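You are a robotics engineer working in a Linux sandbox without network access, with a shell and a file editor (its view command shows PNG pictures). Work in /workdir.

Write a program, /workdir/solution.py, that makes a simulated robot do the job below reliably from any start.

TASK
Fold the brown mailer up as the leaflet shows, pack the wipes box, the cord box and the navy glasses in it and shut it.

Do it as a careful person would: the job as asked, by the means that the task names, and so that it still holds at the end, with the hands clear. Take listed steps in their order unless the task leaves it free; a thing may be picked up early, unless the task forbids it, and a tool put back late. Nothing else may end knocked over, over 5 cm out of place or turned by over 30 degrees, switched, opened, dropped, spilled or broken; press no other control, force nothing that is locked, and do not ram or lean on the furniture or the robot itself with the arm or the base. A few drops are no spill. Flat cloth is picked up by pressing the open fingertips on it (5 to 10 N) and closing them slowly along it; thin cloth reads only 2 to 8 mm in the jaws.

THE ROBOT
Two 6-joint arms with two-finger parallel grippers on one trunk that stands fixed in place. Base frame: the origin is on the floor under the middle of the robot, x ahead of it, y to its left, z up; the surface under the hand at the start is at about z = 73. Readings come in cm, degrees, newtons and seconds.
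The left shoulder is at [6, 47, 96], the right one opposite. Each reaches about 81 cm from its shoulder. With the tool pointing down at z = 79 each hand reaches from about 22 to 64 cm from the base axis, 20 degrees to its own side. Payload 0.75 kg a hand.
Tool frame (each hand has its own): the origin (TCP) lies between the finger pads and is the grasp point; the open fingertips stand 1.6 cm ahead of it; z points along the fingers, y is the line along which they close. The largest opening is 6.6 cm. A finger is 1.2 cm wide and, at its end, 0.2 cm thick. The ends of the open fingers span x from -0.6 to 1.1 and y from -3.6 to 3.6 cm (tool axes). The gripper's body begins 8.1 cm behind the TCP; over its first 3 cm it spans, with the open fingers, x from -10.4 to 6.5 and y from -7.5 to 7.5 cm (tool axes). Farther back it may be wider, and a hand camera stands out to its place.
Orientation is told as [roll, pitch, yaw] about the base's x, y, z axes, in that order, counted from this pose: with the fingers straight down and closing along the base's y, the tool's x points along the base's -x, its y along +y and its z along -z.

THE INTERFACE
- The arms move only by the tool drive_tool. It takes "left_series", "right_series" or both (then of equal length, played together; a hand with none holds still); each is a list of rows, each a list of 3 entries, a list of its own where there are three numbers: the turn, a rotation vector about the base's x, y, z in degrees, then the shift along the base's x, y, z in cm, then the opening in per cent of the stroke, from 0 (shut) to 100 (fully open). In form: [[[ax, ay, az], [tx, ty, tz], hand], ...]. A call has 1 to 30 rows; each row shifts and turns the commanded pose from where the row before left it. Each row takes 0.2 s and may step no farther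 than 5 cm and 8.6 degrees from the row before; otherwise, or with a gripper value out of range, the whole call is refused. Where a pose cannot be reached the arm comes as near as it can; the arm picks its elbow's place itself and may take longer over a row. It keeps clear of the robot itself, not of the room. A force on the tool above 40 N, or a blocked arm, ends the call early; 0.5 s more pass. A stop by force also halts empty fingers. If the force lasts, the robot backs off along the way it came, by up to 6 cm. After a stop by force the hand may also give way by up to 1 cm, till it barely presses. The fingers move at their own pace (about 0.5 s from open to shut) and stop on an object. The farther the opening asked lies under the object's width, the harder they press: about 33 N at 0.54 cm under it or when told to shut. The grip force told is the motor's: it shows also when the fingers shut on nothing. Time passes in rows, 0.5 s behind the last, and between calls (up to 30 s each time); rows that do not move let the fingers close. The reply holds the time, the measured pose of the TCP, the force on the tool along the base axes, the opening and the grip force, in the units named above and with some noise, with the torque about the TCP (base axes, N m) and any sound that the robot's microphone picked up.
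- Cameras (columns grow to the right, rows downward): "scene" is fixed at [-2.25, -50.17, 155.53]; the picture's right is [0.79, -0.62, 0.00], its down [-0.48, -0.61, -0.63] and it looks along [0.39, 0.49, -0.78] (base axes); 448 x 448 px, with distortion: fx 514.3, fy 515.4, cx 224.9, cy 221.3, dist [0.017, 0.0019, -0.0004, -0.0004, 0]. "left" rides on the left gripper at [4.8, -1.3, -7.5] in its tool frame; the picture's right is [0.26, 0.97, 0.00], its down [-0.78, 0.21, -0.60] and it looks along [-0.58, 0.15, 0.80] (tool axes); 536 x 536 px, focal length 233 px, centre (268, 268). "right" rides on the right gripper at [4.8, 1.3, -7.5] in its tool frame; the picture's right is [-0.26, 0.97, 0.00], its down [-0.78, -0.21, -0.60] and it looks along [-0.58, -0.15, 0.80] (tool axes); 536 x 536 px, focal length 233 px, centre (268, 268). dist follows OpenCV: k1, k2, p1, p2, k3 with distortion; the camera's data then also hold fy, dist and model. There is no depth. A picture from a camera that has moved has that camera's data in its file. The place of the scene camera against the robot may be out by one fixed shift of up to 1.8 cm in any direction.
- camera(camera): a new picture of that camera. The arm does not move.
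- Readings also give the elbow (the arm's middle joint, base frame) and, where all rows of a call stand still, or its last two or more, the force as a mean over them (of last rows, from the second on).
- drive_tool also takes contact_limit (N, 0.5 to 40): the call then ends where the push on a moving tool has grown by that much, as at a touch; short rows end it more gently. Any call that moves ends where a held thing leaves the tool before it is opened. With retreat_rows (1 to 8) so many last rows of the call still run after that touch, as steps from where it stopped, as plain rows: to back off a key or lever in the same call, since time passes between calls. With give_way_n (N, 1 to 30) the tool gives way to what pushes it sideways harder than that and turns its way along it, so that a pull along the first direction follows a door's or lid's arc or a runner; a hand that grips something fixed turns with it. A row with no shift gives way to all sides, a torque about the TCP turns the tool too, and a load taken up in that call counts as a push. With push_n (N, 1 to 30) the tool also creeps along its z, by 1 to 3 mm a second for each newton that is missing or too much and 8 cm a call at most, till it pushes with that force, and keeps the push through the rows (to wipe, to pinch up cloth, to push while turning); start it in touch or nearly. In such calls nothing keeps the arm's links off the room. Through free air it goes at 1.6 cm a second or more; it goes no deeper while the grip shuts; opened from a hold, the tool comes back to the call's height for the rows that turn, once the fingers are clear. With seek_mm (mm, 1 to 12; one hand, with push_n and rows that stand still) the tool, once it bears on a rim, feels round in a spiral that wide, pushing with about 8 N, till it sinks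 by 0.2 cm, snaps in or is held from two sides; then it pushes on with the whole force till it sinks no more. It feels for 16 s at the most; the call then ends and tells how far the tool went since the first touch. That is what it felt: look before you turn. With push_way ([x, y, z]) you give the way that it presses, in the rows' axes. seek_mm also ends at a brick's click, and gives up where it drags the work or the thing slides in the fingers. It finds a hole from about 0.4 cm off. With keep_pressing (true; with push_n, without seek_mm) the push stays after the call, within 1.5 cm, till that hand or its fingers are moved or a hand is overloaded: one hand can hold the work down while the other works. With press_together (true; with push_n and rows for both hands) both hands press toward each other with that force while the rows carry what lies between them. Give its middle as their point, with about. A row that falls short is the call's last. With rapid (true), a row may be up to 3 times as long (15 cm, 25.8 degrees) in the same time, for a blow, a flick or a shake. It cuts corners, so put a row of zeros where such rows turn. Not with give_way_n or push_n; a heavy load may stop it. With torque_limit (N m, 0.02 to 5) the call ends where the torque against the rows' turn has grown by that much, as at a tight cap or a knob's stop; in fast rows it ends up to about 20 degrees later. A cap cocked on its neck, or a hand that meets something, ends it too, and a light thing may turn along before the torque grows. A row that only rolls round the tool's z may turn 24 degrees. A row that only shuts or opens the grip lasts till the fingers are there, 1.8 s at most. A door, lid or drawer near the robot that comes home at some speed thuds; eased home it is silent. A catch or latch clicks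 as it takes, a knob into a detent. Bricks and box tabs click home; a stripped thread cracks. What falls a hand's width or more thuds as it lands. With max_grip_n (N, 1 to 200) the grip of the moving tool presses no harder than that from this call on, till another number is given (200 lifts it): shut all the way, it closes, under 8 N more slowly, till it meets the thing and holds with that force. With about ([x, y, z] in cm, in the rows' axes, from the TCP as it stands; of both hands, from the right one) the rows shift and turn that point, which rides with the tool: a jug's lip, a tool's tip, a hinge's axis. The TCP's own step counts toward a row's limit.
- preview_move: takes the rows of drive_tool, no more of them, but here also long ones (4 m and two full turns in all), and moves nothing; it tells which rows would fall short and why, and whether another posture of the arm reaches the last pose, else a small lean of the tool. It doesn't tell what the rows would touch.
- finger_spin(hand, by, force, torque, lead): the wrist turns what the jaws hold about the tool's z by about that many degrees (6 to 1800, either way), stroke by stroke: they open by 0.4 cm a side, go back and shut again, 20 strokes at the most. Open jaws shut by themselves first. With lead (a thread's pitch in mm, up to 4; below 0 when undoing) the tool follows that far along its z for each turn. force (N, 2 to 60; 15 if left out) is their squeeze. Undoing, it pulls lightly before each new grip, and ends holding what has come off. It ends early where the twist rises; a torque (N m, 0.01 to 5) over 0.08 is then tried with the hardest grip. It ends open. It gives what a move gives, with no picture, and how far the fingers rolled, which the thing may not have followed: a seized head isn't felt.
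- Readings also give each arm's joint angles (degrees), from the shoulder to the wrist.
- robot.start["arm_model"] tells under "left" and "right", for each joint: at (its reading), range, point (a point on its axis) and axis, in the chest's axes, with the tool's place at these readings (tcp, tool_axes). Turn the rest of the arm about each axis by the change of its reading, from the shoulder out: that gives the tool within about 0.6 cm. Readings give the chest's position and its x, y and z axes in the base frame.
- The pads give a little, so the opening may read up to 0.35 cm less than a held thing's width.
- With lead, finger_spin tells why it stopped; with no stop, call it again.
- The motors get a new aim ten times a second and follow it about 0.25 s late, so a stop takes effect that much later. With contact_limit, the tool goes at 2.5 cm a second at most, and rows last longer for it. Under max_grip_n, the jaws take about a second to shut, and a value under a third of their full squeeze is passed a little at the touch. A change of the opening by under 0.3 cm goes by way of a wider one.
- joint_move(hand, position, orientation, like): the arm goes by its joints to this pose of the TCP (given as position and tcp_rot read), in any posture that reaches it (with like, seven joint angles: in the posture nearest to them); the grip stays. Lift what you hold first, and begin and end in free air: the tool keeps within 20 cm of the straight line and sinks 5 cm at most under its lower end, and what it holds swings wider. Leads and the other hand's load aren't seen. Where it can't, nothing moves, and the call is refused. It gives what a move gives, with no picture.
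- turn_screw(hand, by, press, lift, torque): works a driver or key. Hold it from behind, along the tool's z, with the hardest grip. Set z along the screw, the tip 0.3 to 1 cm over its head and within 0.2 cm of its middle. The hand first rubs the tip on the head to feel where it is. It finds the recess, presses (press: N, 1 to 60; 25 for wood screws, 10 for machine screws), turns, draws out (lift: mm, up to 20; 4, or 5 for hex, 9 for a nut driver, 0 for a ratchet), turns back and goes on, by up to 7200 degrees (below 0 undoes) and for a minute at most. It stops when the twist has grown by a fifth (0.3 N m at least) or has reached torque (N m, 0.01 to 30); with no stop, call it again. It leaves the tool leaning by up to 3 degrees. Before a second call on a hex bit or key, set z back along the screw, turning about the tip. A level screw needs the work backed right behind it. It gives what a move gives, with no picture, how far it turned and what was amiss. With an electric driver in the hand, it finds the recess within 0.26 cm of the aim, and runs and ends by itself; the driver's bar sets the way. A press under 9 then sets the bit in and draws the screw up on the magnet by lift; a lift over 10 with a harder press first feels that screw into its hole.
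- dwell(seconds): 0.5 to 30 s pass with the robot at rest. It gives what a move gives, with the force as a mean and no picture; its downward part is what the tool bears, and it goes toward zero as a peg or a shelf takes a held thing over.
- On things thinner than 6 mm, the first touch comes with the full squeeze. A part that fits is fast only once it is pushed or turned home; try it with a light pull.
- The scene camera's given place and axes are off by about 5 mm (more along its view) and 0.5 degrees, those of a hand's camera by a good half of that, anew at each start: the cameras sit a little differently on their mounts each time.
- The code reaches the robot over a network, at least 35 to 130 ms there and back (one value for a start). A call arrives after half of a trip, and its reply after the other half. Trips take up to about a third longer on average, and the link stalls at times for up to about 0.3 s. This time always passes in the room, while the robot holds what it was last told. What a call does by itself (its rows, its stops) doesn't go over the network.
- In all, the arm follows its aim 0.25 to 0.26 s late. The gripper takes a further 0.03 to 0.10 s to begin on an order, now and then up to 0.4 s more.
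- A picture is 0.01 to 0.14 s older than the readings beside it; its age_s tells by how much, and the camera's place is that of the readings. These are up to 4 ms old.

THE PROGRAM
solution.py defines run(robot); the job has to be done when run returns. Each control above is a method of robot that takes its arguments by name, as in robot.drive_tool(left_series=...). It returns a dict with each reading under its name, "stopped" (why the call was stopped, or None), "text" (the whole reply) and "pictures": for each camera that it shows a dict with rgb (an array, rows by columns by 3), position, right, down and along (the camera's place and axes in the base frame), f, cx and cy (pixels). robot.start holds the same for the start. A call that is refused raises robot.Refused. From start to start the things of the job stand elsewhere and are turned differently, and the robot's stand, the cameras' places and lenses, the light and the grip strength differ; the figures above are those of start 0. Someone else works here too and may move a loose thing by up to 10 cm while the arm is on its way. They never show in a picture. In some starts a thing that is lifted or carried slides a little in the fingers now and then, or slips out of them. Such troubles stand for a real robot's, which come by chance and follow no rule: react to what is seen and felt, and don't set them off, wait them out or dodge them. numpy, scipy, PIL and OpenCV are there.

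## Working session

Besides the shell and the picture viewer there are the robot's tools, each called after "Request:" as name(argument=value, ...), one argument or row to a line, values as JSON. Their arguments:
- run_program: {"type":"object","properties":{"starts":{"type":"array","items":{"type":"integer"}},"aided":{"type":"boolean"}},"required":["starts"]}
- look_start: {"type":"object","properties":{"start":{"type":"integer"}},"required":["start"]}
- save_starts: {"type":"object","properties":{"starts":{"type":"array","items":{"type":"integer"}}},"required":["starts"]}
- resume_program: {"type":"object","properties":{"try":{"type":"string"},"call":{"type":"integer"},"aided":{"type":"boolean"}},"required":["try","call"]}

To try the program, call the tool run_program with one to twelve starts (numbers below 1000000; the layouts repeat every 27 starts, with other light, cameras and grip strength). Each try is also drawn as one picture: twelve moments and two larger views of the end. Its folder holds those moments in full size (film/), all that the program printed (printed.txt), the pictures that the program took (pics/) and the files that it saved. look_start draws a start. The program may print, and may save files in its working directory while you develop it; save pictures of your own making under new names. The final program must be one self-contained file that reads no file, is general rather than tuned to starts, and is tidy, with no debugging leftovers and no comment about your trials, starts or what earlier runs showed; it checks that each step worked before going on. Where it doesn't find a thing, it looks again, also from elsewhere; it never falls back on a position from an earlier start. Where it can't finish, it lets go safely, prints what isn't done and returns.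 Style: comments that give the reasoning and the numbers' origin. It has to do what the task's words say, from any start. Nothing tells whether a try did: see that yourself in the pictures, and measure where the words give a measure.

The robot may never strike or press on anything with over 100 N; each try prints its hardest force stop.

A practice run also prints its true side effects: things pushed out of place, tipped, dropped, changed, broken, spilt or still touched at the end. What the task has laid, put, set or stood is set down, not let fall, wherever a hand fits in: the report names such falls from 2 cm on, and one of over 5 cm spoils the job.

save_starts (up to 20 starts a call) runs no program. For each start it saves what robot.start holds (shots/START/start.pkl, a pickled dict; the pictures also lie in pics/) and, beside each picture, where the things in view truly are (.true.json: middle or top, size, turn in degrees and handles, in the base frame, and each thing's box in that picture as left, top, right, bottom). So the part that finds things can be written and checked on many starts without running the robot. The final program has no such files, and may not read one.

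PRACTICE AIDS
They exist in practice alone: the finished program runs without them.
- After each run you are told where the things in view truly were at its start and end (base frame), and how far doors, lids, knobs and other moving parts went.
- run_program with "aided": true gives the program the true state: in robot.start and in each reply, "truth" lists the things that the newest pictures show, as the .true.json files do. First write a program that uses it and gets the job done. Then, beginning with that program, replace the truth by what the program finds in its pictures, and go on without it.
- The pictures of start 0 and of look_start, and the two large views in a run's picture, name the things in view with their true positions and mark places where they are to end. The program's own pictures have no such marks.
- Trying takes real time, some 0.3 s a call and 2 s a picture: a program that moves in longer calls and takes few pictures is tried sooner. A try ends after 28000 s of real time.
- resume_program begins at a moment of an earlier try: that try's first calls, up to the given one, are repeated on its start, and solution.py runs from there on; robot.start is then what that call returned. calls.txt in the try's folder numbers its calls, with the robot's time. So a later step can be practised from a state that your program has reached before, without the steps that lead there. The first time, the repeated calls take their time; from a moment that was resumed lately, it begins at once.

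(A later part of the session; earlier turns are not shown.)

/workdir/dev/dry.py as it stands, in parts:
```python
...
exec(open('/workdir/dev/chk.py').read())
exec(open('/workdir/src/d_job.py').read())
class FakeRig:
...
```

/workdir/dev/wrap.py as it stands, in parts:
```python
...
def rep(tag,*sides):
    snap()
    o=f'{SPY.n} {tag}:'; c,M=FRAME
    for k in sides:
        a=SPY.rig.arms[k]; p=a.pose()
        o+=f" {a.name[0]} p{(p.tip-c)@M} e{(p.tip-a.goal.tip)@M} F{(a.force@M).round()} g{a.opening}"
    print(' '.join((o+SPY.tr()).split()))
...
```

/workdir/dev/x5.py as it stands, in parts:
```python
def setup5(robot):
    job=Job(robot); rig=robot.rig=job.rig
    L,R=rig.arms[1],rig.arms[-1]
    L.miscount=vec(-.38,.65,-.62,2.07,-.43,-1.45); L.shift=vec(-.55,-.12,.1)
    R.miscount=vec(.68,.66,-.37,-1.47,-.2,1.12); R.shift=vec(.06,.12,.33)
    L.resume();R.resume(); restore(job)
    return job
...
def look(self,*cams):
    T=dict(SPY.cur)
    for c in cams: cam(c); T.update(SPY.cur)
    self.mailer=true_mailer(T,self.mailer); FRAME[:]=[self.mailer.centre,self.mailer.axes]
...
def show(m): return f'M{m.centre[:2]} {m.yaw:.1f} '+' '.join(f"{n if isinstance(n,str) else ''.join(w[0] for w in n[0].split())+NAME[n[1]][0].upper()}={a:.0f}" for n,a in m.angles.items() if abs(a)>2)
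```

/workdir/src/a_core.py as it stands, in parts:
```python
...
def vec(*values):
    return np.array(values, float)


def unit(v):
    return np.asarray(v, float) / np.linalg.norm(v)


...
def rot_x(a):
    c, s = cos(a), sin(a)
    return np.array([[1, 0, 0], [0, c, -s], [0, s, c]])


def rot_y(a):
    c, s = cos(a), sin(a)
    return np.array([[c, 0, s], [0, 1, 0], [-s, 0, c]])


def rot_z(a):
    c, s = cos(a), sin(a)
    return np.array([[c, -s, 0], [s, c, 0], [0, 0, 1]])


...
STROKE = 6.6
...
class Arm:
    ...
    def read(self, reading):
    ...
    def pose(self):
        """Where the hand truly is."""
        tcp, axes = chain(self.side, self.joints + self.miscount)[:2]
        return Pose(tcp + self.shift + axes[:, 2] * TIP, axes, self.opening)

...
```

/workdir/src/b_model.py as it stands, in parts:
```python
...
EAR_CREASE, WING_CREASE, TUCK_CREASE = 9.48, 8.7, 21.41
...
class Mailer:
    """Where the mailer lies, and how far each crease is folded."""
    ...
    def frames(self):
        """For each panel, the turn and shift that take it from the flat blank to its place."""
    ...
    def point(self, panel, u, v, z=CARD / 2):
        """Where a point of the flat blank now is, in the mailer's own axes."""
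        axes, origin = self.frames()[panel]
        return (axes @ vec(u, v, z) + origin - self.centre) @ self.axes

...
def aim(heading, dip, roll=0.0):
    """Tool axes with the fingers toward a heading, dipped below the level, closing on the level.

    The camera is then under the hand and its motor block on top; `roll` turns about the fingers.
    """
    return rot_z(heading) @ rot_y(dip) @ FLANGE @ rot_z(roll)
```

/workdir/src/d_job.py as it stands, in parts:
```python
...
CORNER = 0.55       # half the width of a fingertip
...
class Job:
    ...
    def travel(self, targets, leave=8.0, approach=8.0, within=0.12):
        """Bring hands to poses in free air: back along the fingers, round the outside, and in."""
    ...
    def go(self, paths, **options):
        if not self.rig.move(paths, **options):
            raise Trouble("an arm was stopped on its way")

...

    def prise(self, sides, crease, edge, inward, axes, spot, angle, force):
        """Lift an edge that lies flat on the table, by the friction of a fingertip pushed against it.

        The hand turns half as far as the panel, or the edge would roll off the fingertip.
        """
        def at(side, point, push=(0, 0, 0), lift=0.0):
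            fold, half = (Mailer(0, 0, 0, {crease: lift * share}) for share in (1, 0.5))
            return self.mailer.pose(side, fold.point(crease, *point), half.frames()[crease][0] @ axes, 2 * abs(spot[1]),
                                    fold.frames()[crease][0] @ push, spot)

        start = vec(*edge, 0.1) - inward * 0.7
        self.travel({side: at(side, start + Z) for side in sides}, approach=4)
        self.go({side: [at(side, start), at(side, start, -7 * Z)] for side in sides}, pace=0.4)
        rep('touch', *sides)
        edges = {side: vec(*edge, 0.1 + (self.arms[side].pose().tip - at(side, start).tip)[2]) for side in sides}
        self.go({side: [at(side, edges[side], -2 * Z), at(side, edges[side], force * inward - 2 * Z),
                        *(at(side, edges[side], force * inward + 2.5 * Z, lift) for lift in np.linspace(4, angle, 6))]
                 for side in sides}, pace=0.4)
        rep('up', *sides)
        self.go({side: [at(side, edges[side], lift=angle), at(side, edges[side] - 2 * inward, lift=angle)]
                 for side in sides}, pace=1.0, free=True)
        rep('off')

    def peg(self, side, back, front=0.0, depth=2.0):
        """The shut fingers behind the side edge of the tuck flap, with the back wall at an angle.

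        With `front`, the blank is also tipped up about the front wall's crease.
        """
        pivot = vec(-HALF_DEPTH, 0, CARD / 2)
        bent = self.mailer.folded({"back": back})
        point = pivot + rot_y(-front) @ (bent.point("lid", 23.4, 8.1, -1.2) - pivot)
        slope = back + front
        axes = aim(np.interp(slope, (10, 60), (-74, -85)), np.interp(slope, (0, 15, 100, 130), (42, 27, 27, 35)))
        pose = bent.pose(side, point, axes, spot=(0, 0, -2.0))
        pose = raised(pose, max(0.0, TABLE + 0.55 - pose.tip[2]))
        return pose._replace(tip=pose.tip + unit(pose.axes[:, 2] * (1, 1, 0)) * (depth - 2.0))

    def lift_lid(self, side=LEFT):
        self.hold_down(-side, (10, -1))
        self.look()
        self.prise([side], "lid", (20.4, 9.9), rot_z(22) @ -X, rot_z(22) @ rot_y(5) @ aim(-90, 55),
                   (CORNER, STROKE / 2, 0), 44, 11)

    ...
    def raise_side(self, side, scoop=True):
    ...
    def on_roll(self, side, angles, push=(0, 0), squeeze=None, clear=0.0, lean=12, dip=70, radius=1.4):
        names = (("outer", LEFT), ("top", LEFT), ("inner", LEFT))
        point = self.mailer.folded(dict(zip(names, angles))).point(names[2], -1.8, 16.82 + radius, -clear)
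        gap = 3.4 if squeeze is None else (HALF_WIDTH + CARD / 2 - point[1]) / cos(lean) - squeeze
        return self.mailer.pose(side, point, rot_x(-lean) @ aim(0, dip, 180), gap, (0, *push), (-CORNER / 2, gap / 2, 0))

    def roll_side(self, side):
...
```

```bash
cd /workdir && python3 - <<'E'
s=open('src/d_job.py').read()
i=s.index('    def prise('); j=s.index('    def peg(')
s=s[:i]+'''    def prise(self, side, crease, edge, inward, axes, angle, force):
        """Lift an edge that lies flat on the table, by the friction of a fingertip pushed against it.

        The hand turns half as far as the panel, or the edge would roll off the fingertip.
        """
        def at(point, push=(0, 0, 0), lift=0.0):
            fold, half = (Mailer(0, 0, 0, {crease: lift * share}) for share in (1, 0.5))
            return self.mailer.pose(side, fold.point(crease, *point), half.frames()[crease][0] @ axes, STROKE,
                                    fold.frames()[crease][0] @ push, (CORNER, STROKE / 2, 0))

        arm = self.arms[side]
        start = vec(*edge, 0) - inward * 0.6
        self.travel({side: at(start + Z)}, approach=4)
        self.go({side: [at(start), at(start, -5 * Z)]}, pace=0.4)
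        rep('touch', side)
        edge, down = vec(*edge, (arm.pose().tip - at(start).tip)[2]), 5.0
        for _ in range(3):
            down -= np.clip(arm.force[2] - 3.5, -2, 6)
            self.go({side: [at(edge, force * inward - down * Z)]}, pace=0.3, rest=2)
            rep('edge', side)
            if -arm.force @ unit(arm.goal.push * (1, 1, 0)) > arm.force[2] + 3:
                break
        self.go({side: [at(edge, force * inward + (3.5 - down) * Z, 1),
                        *(at(edge, force * inward + 2.5 * Z, lift) for lift in np.linspace(5, angle, 6))]}, pace=0.4)
        rep('up', side)
        self.go({side: [at(edge, lift=angle), at(edge - 2 * inward, lift=angle)]}, pace=1.0, free=True)
        rep('off')

'''+s[j:]
s=s.replace('''self.prise([side], "lid", (20.4, 9.9), rot_z(22) @ -X, rot_z(22) @ rot_y(5) @ aim(-90, 55),
                   (CORNER, STROKE / 2, 0), 44, 11)''','''self.prise(side, "lid", (20.4, 9.9), rot_z(22) @ -X, rot_z(22) @ rot_y(5) @ aim(-90, 55), 44, 11)''')
open('src/d_job.py','w').write(s)
E
cat > dev/e26.py <<'E'
def main(robot):
    self=job=setup5(robot); job.look(); side=1; L=self.arms[side]
    job.prise(side,('inner',1),(-2.3,22.95),-Y,rot_x(-10)@aim(0,84),52,8)
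    job.look('scene','left'); rep(show(job.mailer))
    if job.mailer.angles['inner',1]<5: return
    job.raise_side(side); job.look('right'); rep(show(job.mailer))
    job.roll_side(side)
    self.go({side:[self.on_roll(side,(90,88,55),(-1,-10),0)]},pace=0.3,rest=2); rep('pressed',side)
    job.look('right')
    for g in(1.5,0.7):
        self.go({side:[L.goal._replace(gap=g)]},rest=2); rep(f'gap {g}',side)
    for l in(6,0,-4):
        self.go({side:[self.on_roll(side,(90,90,90),(-1,-10),0,lean=l)._replace(gap=0.7)]},pace=0.3,rest=2); rep(f'lean {l}',side)
    job.look('left','right'); rep('look')
    self.go({side:[self.on_roll(side,(90,90,90),(0,0),0,lean=0)._replace(gap=3)]},pace=0.3,rest=2); rep(f'open',side)
E
./mk e26 44 136
```

```text
(no output)
```

Request:
resume_program(
  try="044_start5",
  call=136,
  aided=true,
)

```text
start 5: the program ran to its end; ended at 372 s after 33 calls; force stops 0; side effects: order box is still touched; order box left inner is still touched; picture: runs/045_start5/film.png
truly, at the start (base frame, cm): brown mailer middle [33.8, 1.3, 73.1], turned -87.0 degrees; wipes box middle [56.7, -19.9, 73.8], turned 136.0 degrees; brown mailer inside top [34.2, 1.4, 73.3], turned -87.0 degrees; cord box middle [57.9, 21.3, 73.8], turned 0.0 degrees; navy glasses middle [33.9, -26.8, 74.3], turned -11.0 degrees; brown mailer left outer wall middle [33.1, 14.3, 73.1], turned to -0.0 degrees (shut 90.0, open 0.0); brown mailer left back ear middle [41.3, 13.5, 73.1], turned to 0.0 degrees (shut 90.0, open 0.0); brown mailer left wall top middle [32.9, 17.8, 73.1], turned to -0.0 degrees (shut 90.0, open 0.0); brown mailer back wall middle [42.1, 1.8, 73.1], turned to -0.0 degrees (shut 90.0, open 0.0); brown mailer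 left front ear middle [25.0, 12.6, 73.1], turned to -0.0 degrees (shut 90.0, open 0.0); brown mailer front wall middle [25.5, 0.9, 73.1], turned to -0.0 degrees (shut 90.0, open 0.0); navy glasses right temple middle [33.5, -25.9, 73.8], turned to 87.6 degrees (shut 88.0, open 0.0); brown mailer left inner wall middle [32.7, 21.2, 73.1], turned to -0.0 degrees (shut 90.0, open 0.0); navy glasses left temple middle [34.5, -26.0, 73.2], turned to 85.0 degrees (shut 85.0, open 0.0); brown mailer left lid wing middle [49.6, 13.2, 73.1], turned to 0.0 degrees (shut 90.0, open 0.0); orange sunglasses middle [39.6, -44.9, 73.9], turned -87.0 degrees
truly, at the end (base frame, cm): brown mailer middle [36.9, 1.0, 73.1], turned -86.0 degrees; wipes box middle [56.7, -19.9, 73.8], turned 136.0 degrees; brown mailer inside top [37.3, 1.1, 73.3], turned -86.0 degrees; cord box middle [57.9, 21.3, 73.8], turned 0.0 degrees; navy glasses middle [33.9, -26.8, 74.3], turned -11.0 degrees; brown mailer left wall top middle [36.2, 10.6, 79.6], turned to 65.2 degrees (shut 90.0, open 0.0); brown mailer left inner wall middle [36.3, 9.4, 76.8], turned to 97.2 degrees (shut 90.0, open 0.0); brown mailer left outer wall middle [36.1, 10.9, 76.3], turned to 88.9 degrees (shut 90.0, open 0.0); brown mailer front wall middle [31.7, 0.6, 76.3], turned to 88.7 degrees (shut 90.0, open 0.0); brown mailer left back ear middle [39.6, 10.8, 76.5], turned to 89.2 degrees (shut 90.0, open 0.0); brown mailer right front ear middle [34.7, -8.9, 76.2], turned to 83.9 degrees (shut 90.0, open 0.0); brown mailer back wall middle [42.6, 1.5, 76.3], turned to 80.1 degrees (shut 90.0, open 0.0); brown mailer right back ear middle [41.1, -8.7, 76.5], turned to 77.2 degrees (shut 90.0, open 0.0); brown mailer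 right outer wall middle [37.9, -11.9, 73.2], turned to 0.1 degrees (shut 90.0, open 0.0); brown mailer left lid wing middle [44.4, 12.6, 83.9], turned to 1.1 degrees (shut 90.0, open 0.0); brown mailer lid middle [45.3, 1.7, 83.9], turned to -15.9 degrees (shut 90.0, open 0.0)
truly, parts that move: brown mailer left outer wall turns from 90 (shut) to 0 (open) degrees: -0 at the start, -0 to 90.4 on the way, 88.9 at the end; brown mailer left back ear turns from 90 (shut) to 0 (open) degrees: 0 at the start, 0 to 92 on the way, 89.2 at the end; brown mailer left wall top turns from 90 (shut) to 0 (open) degrees: -0 at the start, -0.1 to 78.6 on the way, 65.2 at the end; brown mailer back wall turns from 90 (shut) to 0 (open) degrees: -0 at the start, -0 to 92.7 on the way, 80.1 at the end; brown mailer left front ear turns from 90 (shut) to 0 (open) degrees: -0 at the start, -38.4 to 165.7 on the way, 89.4 at the end; brown mailer front wall turns from 90 (shut) to 0 (open) degrees: -0 at the start, -0 to 92.7 on the way, 88.7 at the end; navy glasses right temple turns from 88 (shut) to 0 (open) degrees: 87.6 at the start, 87.6 to 87.6 on the way, 87.6 at the end; brown mailer left inner wall turns from 90 (shut) to 0 (open) degrees: -0 at the start, -0 to 102.8 on the way, 97.2 at the end
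 rbe=77 rfe=84
143 M[36.86 1. ] 4.3 front=92 back=80 lid=-16 beL=78 feL=84 iL=12 beR=77 feR=84: | M[36.9, 1.0, 73.1] 4 t0 bw=80 fw=92 lbe=78 lfe=84 liw=12 l=-16 rbe=77 rfe=84
149 65: l p[-0.37 4.9 8.47] e[ 0.13 -0.03 -0.13] F[-1. 2. 8.] g6.5 | M[36.9, 1.0, 73.1] 4 t0 bw=79 fw=89 lbe=90 lfe=90 liw=38 llw=1 low=90 lwt=63 rbe=77 rfe=84
150 off: l p[-0.4 19.21 9.33] e[0. 0. 0.] F[ 1. -1. -0.] g6.58 | M[36.9, 1.0, 73.1] 4 t0 bw=80 fw=89 lbe=78 liw=15 llw=1 low=42 lwt=28 l=-16 rbe=77 rfe=84
151 M[36.86 1. ] 4.3 front=89 back=80 lid=-16 beL=78 feL=84 oL=42 tL=28 iL=15 beR=77 feR=84: | M[36.9, 1.0, 73.1] 4 t0 bw=80 fw=89 lbe=78 liw=15 llw=1 low=42 lwt=28 l=-16 rbe=77 rfe=84
156 50: l p[-1.61 10.23 7.32] e[-0.08 0.09 -0.22] F[-0. 4. 2.] g3.38 | M[36.9, 1.0, 73.1] 4 t0 bw=79 fw=89 lbe=90 lfe=90 liw=18 llw=1 low=90 lwt=40 rbe=77 rfe=84
157 116: l p[-1.64 9.08 5.98] e[-0.09 0.03 -0.17] F[ 2. -1. 6.] g2.2 | M[36.9, 1.0, 73.1] 4 t0 bw=79 fw=89 lbe=89 lfe=89 liw=35 llw=1 low=87 lwt=79 rbe=77 rfe=84
  # 158 ['stopped in row 5 (left hand): the held thing left the tool; the commanded pose is now the measured one']
159 pressed: l p[-1.66 9.04 5.17] e[-0.12 -0.06 -0.17] F[ 0. -3. -1.] g1.95 | M[36.9, 1.0, 73.1] 4 t0 bw=79 fw=89 lbe=89 lfe=89 liw=68 llw=1 low=88 lwt=74 rbe=77 rfe=84
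  # 161 ['stopped in row 3 (left hand): the held thing left the tool; the commanded pose is now the measured one']
162 gap 1.5: l p[-1.64 9.18 5.15] e[-0.09 0.09 -0.19] F[-1. 1. 5.] g1.6 | M[36.9, 1.0, 73.1] 4 t0 bw=79 fw=89 lbe=89 lfe=89 liw=80 llw=1 low=88 lwt=73 rbe=77 rfe=84
163 gap 0.7: l p[-1.62 9.31 5.09] e[-0.08 0.22 -0.25] F[-1. 3. 9.] g1.12 | M[36.9, 1.0, 73.1] 4 t0 bw=80 fw=89 lbe=90 lfe=89 liw=98 llw=1 low=90 lwt=73 rbe=77 rfe=84
164 lean 6: l p[-1.62 9.37 4.94] e[-0.08 -0.12 -0.14] F[-1. 3. 18.] g1.05 | M[36.9, 1.0, 73.1] 4 t0 bw=80 fw=89 lbe=89 lfe=89 liw=100 llw=1 low=89 lwt=73 rbe=77 rfe=84
165 lean 0: l p[-1.66 9.34 4.86] e[-0.12 -0.14 -0.27] F[-1. 1. 15.] g1.05 | M[36.9, 1.0, 73.1] 4 t0 bw=80 fw=89 lbe=90 lfe=89 liw=101 llw=1 low=90 lwt=72 rbe=77 rfe=84
166 lean -4: l p[-1.64 9.33 4.82] e[-0.1 -0.15 -0.35] F[-1. 1. 15.] g1.1 | M[36.9, 1.0, 73.1] 4 t0 bw=80 fw=89 lbe=92 lfe=90 liw=103 llw=1 low=90 lwt=70 rbe=77 rfe=84
168 look: | M[36.9, 1.0, 73.1] 4 t0 bw=80 fw=89 lbe=92 lfe=90 liw=103 llw=1 low=90 lwt=70 rbe=77 rfe=84
169 open: l p[-2.21 9.73 4.18] e[-0.67 0.25 -0.95] F[ 1. -4. -1.] g3.0 | M[36.9, 1.0, 73.1] 4 t0 bw=80 fw=89 lbe=89 lfe=89 liw=97 llw=1 low=89 lwt=65 rbe=77 rfe=84
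```

```bash
cd /workdir && ./p 6 | cut -c1-100; python3 - <<'E'
import cv2,glob,numpy as np
fs=sorted(glob.glob('runs/045_start5/pics/*.png')); print(fs[-3:])
a=cv2.imread(fs[-1])[::-1,::-1]; b=cv2.imread(fs[-2])[::-1,::-1]
c=cv2.resize(a[200:380,356:536],(536,536),interpolation=cv2.INTER_CUBIC)
cv2.imwrite('out/m.png',(255*(np.hstack([b,a,c])/255.)**.7).astype(np.uint8))
E
```

```text
138 touch: l p[-1.73 20.23 0.6 ] e[ 0.03 -0.08 -0.03] F[-0. 2. 13.] g6.58 | M[36.9, 1.0, 73.1] 4 t0 
139 edge: l p[-1.73 19.49 0.68] e[ 0.02 -0.22 0.08] F[-2. 8. 1.] g6.6 | M[36.9, 1.0, 73.1] 4 t0 bw=8
140 up: l p[-1.75 17.42 3.97] e[-0. -0.13 -0.05] F[-2. 8. 5.] g6.6 | M[36.9, 1.0, 73.1] 4 t0 bw=80 f
141 off: | M[36.9, 1.0, 73.1] 4 t0 bw=80 fw=92 lbe=78 lfe=84 liw=12 l=-16 rbe=77 rfe=84
143 M[36.86 1. ] 4.3 front=92 back=80 lid=-16 beL=78 feL=84 iL=12 beR=77 feR=84: | M[36.9, 1.0, 73.1
149 65: l p[-0.37 4.9 8.47] e[ 0.13 -0.03 -0.13] F[-1. 2. 8.] g6.5 | M[36.9, 1.0, 73.1] 4 t0 bw=79 f
['runs/045_start5/pics/201_right.png', 'runs/045_start5/pics/209_left.png', 'runs/045_start5/pics/210_right.png']
```

View /workdir/out/m.png

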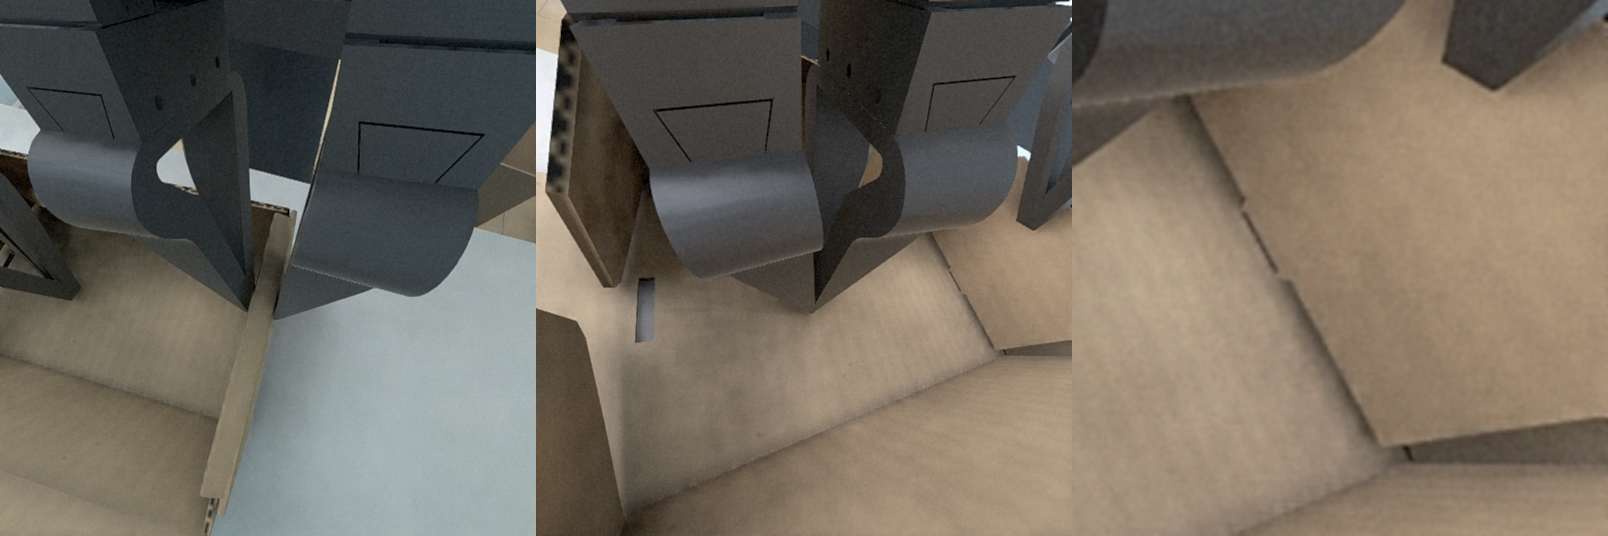

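```bash
cd /workdir && cat > dev/e27.py <<'E'
def main(robot):
    self=job=setup5(robot); job.look(); side=1; L=self.arms[side]
    C=lambda u,z,dip,gap,f=0:self.mailer.pose(side,(u,EAR_CREASE,z),aim(0,dip,180),gap,-f*Z)
    self.go({side:[C(-1.5,5.5,70,4.5),C(3.3,5,55,4.5),C(3.3,3.2,55,4.0)]},pace=0.7); rep('down',side)
    self.go({side:[C(3.3,3.2,55,0.85)]},rest=3); rep('pinched',side)
    for z in(2.7,2.2,1.7,1.2,0.8):
        self.go({side:[C(3.3,z,55,0.88,4)]},pace=0.3,rest=2); rep(f'{z}',side)
        if L.force[2]>22: break
    job.look('left','right'); rep('look')
    self.go({side:[C(3.3,3.2,55,2.5)]},pace=0.5,rest=2); rep(f'open',side)
E
./mk e27 45 169; ./d "start(Mailer(37,1,5,{'back':80,'front':89,'lid':-16,**EARS(88),('outer',1):90,('top',1):70,('inner',1):110})); job.hold_base(-1); job.go({1:[job.mailer.pose(1,(3.3,EAR_CREASE,z),aim(0,55,180),1) for z in (3.2,2.7,2.2,1.7,1.2,.8)]})" 0.8
```

```text
[ 0.5 -3.2 0.4] rail/front=0.7 rail/front ear=0.7
[2.5 9.7 3.2] rail/front=0.7 rail/front ear=0.7 hands 1.5 rail/rail
[2.5 9.7 1.2] rail/top=0.4 rail/inner=0.6 rail/front=0.7 rail/front ear=0.7 hands 1.5 rail/rail
[2.5 9.7 0.8] rail/front=0.7 rail/front ear=0.5 rail/outer=0.4 rail/top=0.0 rail/inner=0.2 rail/front=0.7 rail/front ear=0.7 hands 1.5 rail/rail
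```

Request:
resume_program(
  try="045_start5",
  call=169,
  aided=true,
)

```text
start 5: the program ran to its end; ended at 386 s after 10 calls; force stops 0; side effects: order box is still touched; order box left inner is still touched; picture: runs/046_start5/film.png
truly, at the start (base frame, cm): brown mailer middle [33.8, 1.3, 73.1], turned -87.0 degrees; wipes box middle [56.7, -19.9, 73.8], turned 136.0 degrees; brown mailer inside top [34.2, 1.4, 73.3], turned -87.0 degrees; cord box middle [57.9, 21.3, 73.8], turned 0.0 degrees; navy glasses middle [33.9, -26.8, 74.3], turned -11.0 degrees; brown mailer left outer wall middle [33.1, 14.3, 73.1], turned to -0.0 degrees (shut 90.0, open 0.0); brown mailer left back ear middle [41.3, 13.5, 73.1], turned to 0.0 degrees (shut 90.0, open 0.0); brown mailer left wall top middle [32.9, 17.8, 73.1], turned to -0.0 degrees (shut 90.0, open 0.0); brown mailer back wall middle [42.1, 1.8, 73.1], turned to -0.0 degrees (shut 90.0, open 0.0); brown mailer left front ear middle [25.0, 12.6, 73.1], turned to -0.0 degrees (shut 90.0, open 0.0); brown mailer front wall middle [25.5, 0.9, 73.1], turned to -0.0 degrees (shut 90.0, open 0.0); navy glasses right temple middle [33.5, -25.9, 73.8], turned to 87.6 degrees (shut 88.0, open 0.0); brown mailer left inner wall middle [32.7, 21.2, 73.1], turned to -0.0 degrees (shut 90.0, open 0.0); navy glasses left temple middle [34.5, -26.0, 73.2], turned to 85.0 degrees (shut 85.0, open 0.0); brown mailer left lid wing middle [49.6, 13.2, 73.1], turned to 0.0 degrees (shut 90.0, open 0.0); orange sunglasses middle [39.6, -44.9, 73.9], turned -87.0 degrees
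truly, at the end (base frame, cm): brown mailer middle [36.9, 1.0, 73.1], turned -86.0 degrees; wipes box middle [56.7, -19.9, 73.8], turned 136.0 degrees; brown mailer inside top [37.3, 1.0, 73.3], turned -86.0 degrees; cord box middle [57.9, 21.3, 73.8], turned 0.0 degrees; navy glasses middle [33.9, -26.8, 74.3], turned -11.0 degrees; brown mailer left back ear middle [39.6, 10.7, 76.5], turned to 89.4 degrees (shut 90.0, open 0.0); brown mailer left outer wall middle [36.2, 10.8, 76.3], turned to 89.8 degrees (shut 90.0, open 0.0); brown mailer left inner wall middle [36.2, 9.9, 76.7], turned to 111.0 degrees (shut 90.0, open 0.0); brown mailer left wall top middle [36.2, 10.5, 79.6], turned to 63.8 degrees (shut 90.0, open 0.0); brown mailer front wall middle [31.7, 0.6, 76.3], turned to 88.6 degrees (shut 90.0, open 0.0); brown mailer right front ear middle [34.6, -8.9, 76.2], turned to 83.9 degrees (shut 90.0, open 0.0); brown mailer back wall middle [42.5, 1.4, 76.3], turned to 80.9 degrees (shut 90.0, open 0.0); brown mailer right back ear middle [41.1, -8.7, 76.5], turned to 77.2 degrees (shut 90.0, open 0.0); brown mailer right outer wall middle [37.9, -12.0, 73.2], turned to 0.1 degrees (shut 90.0, open 0.0); brown mailer left lid wing middle [44.3, 12.6, 83.9], turned to 1.1 degrees (shut 90.0, open 0.0); brown mailer lid middle [45.1, 1.6, 83.9], turned to -16.0 degrees (shut 90.0, open 0.0)
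truly, parts that move: brown mailer left outer wall turns from 90 (shut) to 0 (open) degrees: -0 at the start, -0 to 90.4 on the way, 89.8 at the end; brown mailer left back ear turns from 90 (shut) to 0 (open) degrees: 0 at the start, 0 to 92 on the way, 89.4 at the end; brown mailer left wall top turns from 90 (shut) to 0 (open) degrees: -0 at the start, -0.1 to 78.6 on the way, 63.8 at the end; brown mailer back wall turns from 90 (shut) to 0 (open) degrees: -0 at the start, -0 to 80.9 on the way, 80.9 at the end; brown mailer left front ear turns from 90 (shut) to 0 (open) degrees: -0 at the start, -0 to 90 on the way, 89.5 at the end; brown mailer front wall turns from 90 (shut) to 0 (open) degrees: -0 at the start, -0 to 92.5 on the way, 88.6 at the end; navy glasses right temple turns from 88 (shut) to 0 (open) degrees: 87.6 at the start, 87.6 to 87.6 on the way, 87.6 at the end; brown mailer left inner wall turns from 90 (shut) to 0 (open) degrees: -0 at the start, -0 to 112.7 on the way, 111 at the end
170 down: l p[2.7 9.36 2.54] e[-0.6 -0.12 -0.66] F[-0. 0. 1.] g4.03 | M[36.9, 1.0, 73.1] 4 t0 bw=80 fw=89 lbe=89 lfe=89 liw=95 llw=1 low=89 lwt=63 rbe=77 rfe=84
171 pinched: l p[2.73 9.42 2.51] e[-0.57 -0.06 -0.69] F[-2. 2. 2.] g0.93 | M[36.9, 1.0, 73.1] 4 t0 bw=81 fw=89 lbe=90 lfe=90 liw=112 llw=1 low=90 lwt=68 rbe=77 rfe=84
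172 2.7: l p[2.74 9.46 1.91] e[-0.56 -0.02 -0.79] F[-0. 1. 3.] g0.93 | M[36.9, 1.0, 73.1] 4 t0 bw=81 fw=89 lbe=90 lfe=90 liw=113 llw=1 low=90 lwt=67 rbe=77 rfe=84
173 2.2: l p[2.7 9.44 1.37] e[-0.6 -0.04 -0.83] F[-0. -0. 3.] g0.93 | M[36.9, 1.0, 73.1] 4 t0 bw=81 fw=89 lbe=90 lfe=90 liw=112 llw=1 low=90 lwt=68 rbe=77 rfe=84
174 1.7: l p[2.69 9.45 0.79] e[-0.61 -0.03 -0.91] F[-1. -1. 4.] g0.93 | M[36.9, 1.0, 73.1] 4 t0 bw=81 fw=89 lbe=90 lfe=90 liw=112 llw=1 low=90 lwt=68 rbe=77 rfe=84
175 1.2: l p[2.65 9.45 0.33] e[-0.65 -0.03 -0.87] F[-0. -1. 4.] g0.93 | M[36.9, 1.0, 73.1] 4 t0 bw=81 fw=89 lbe=90 lfe=90 liw=112 llw=1 low=90 lwt=68 rbe=77 rfe=84
176 0.8: l p[2.68 9.43 0.28] e[-0.62 -0.05 -0.52] F[-5. 4. 12.] g0.93 | M[36.9, 1.0, 73.1] 4 t0 bw=81 fw=89 lbe=90 lfe=90 liw=112 llw=1 low=90 lwt=68 rbe=77 rfe=84
178 look: | M[36.9, 1.0, 73.1] 4 t0 bw=81 fw=89 lbe=90 lfe=90 liw=112 llw=1 low=90 lwt=68 rbe=77 rfe=84
179 open: l p[2.6 9.84 2.07] e[-0.7 0.36 -1.13] F[ 0. -3. -2.] g2.55 | M[36.9, 1.0, 73.1] 4 t0 bw=81 fw=89 lbe=89 lfe=90 liw=111 llw=1 low=90 lwt=64 rbe=77 rfe=84
```

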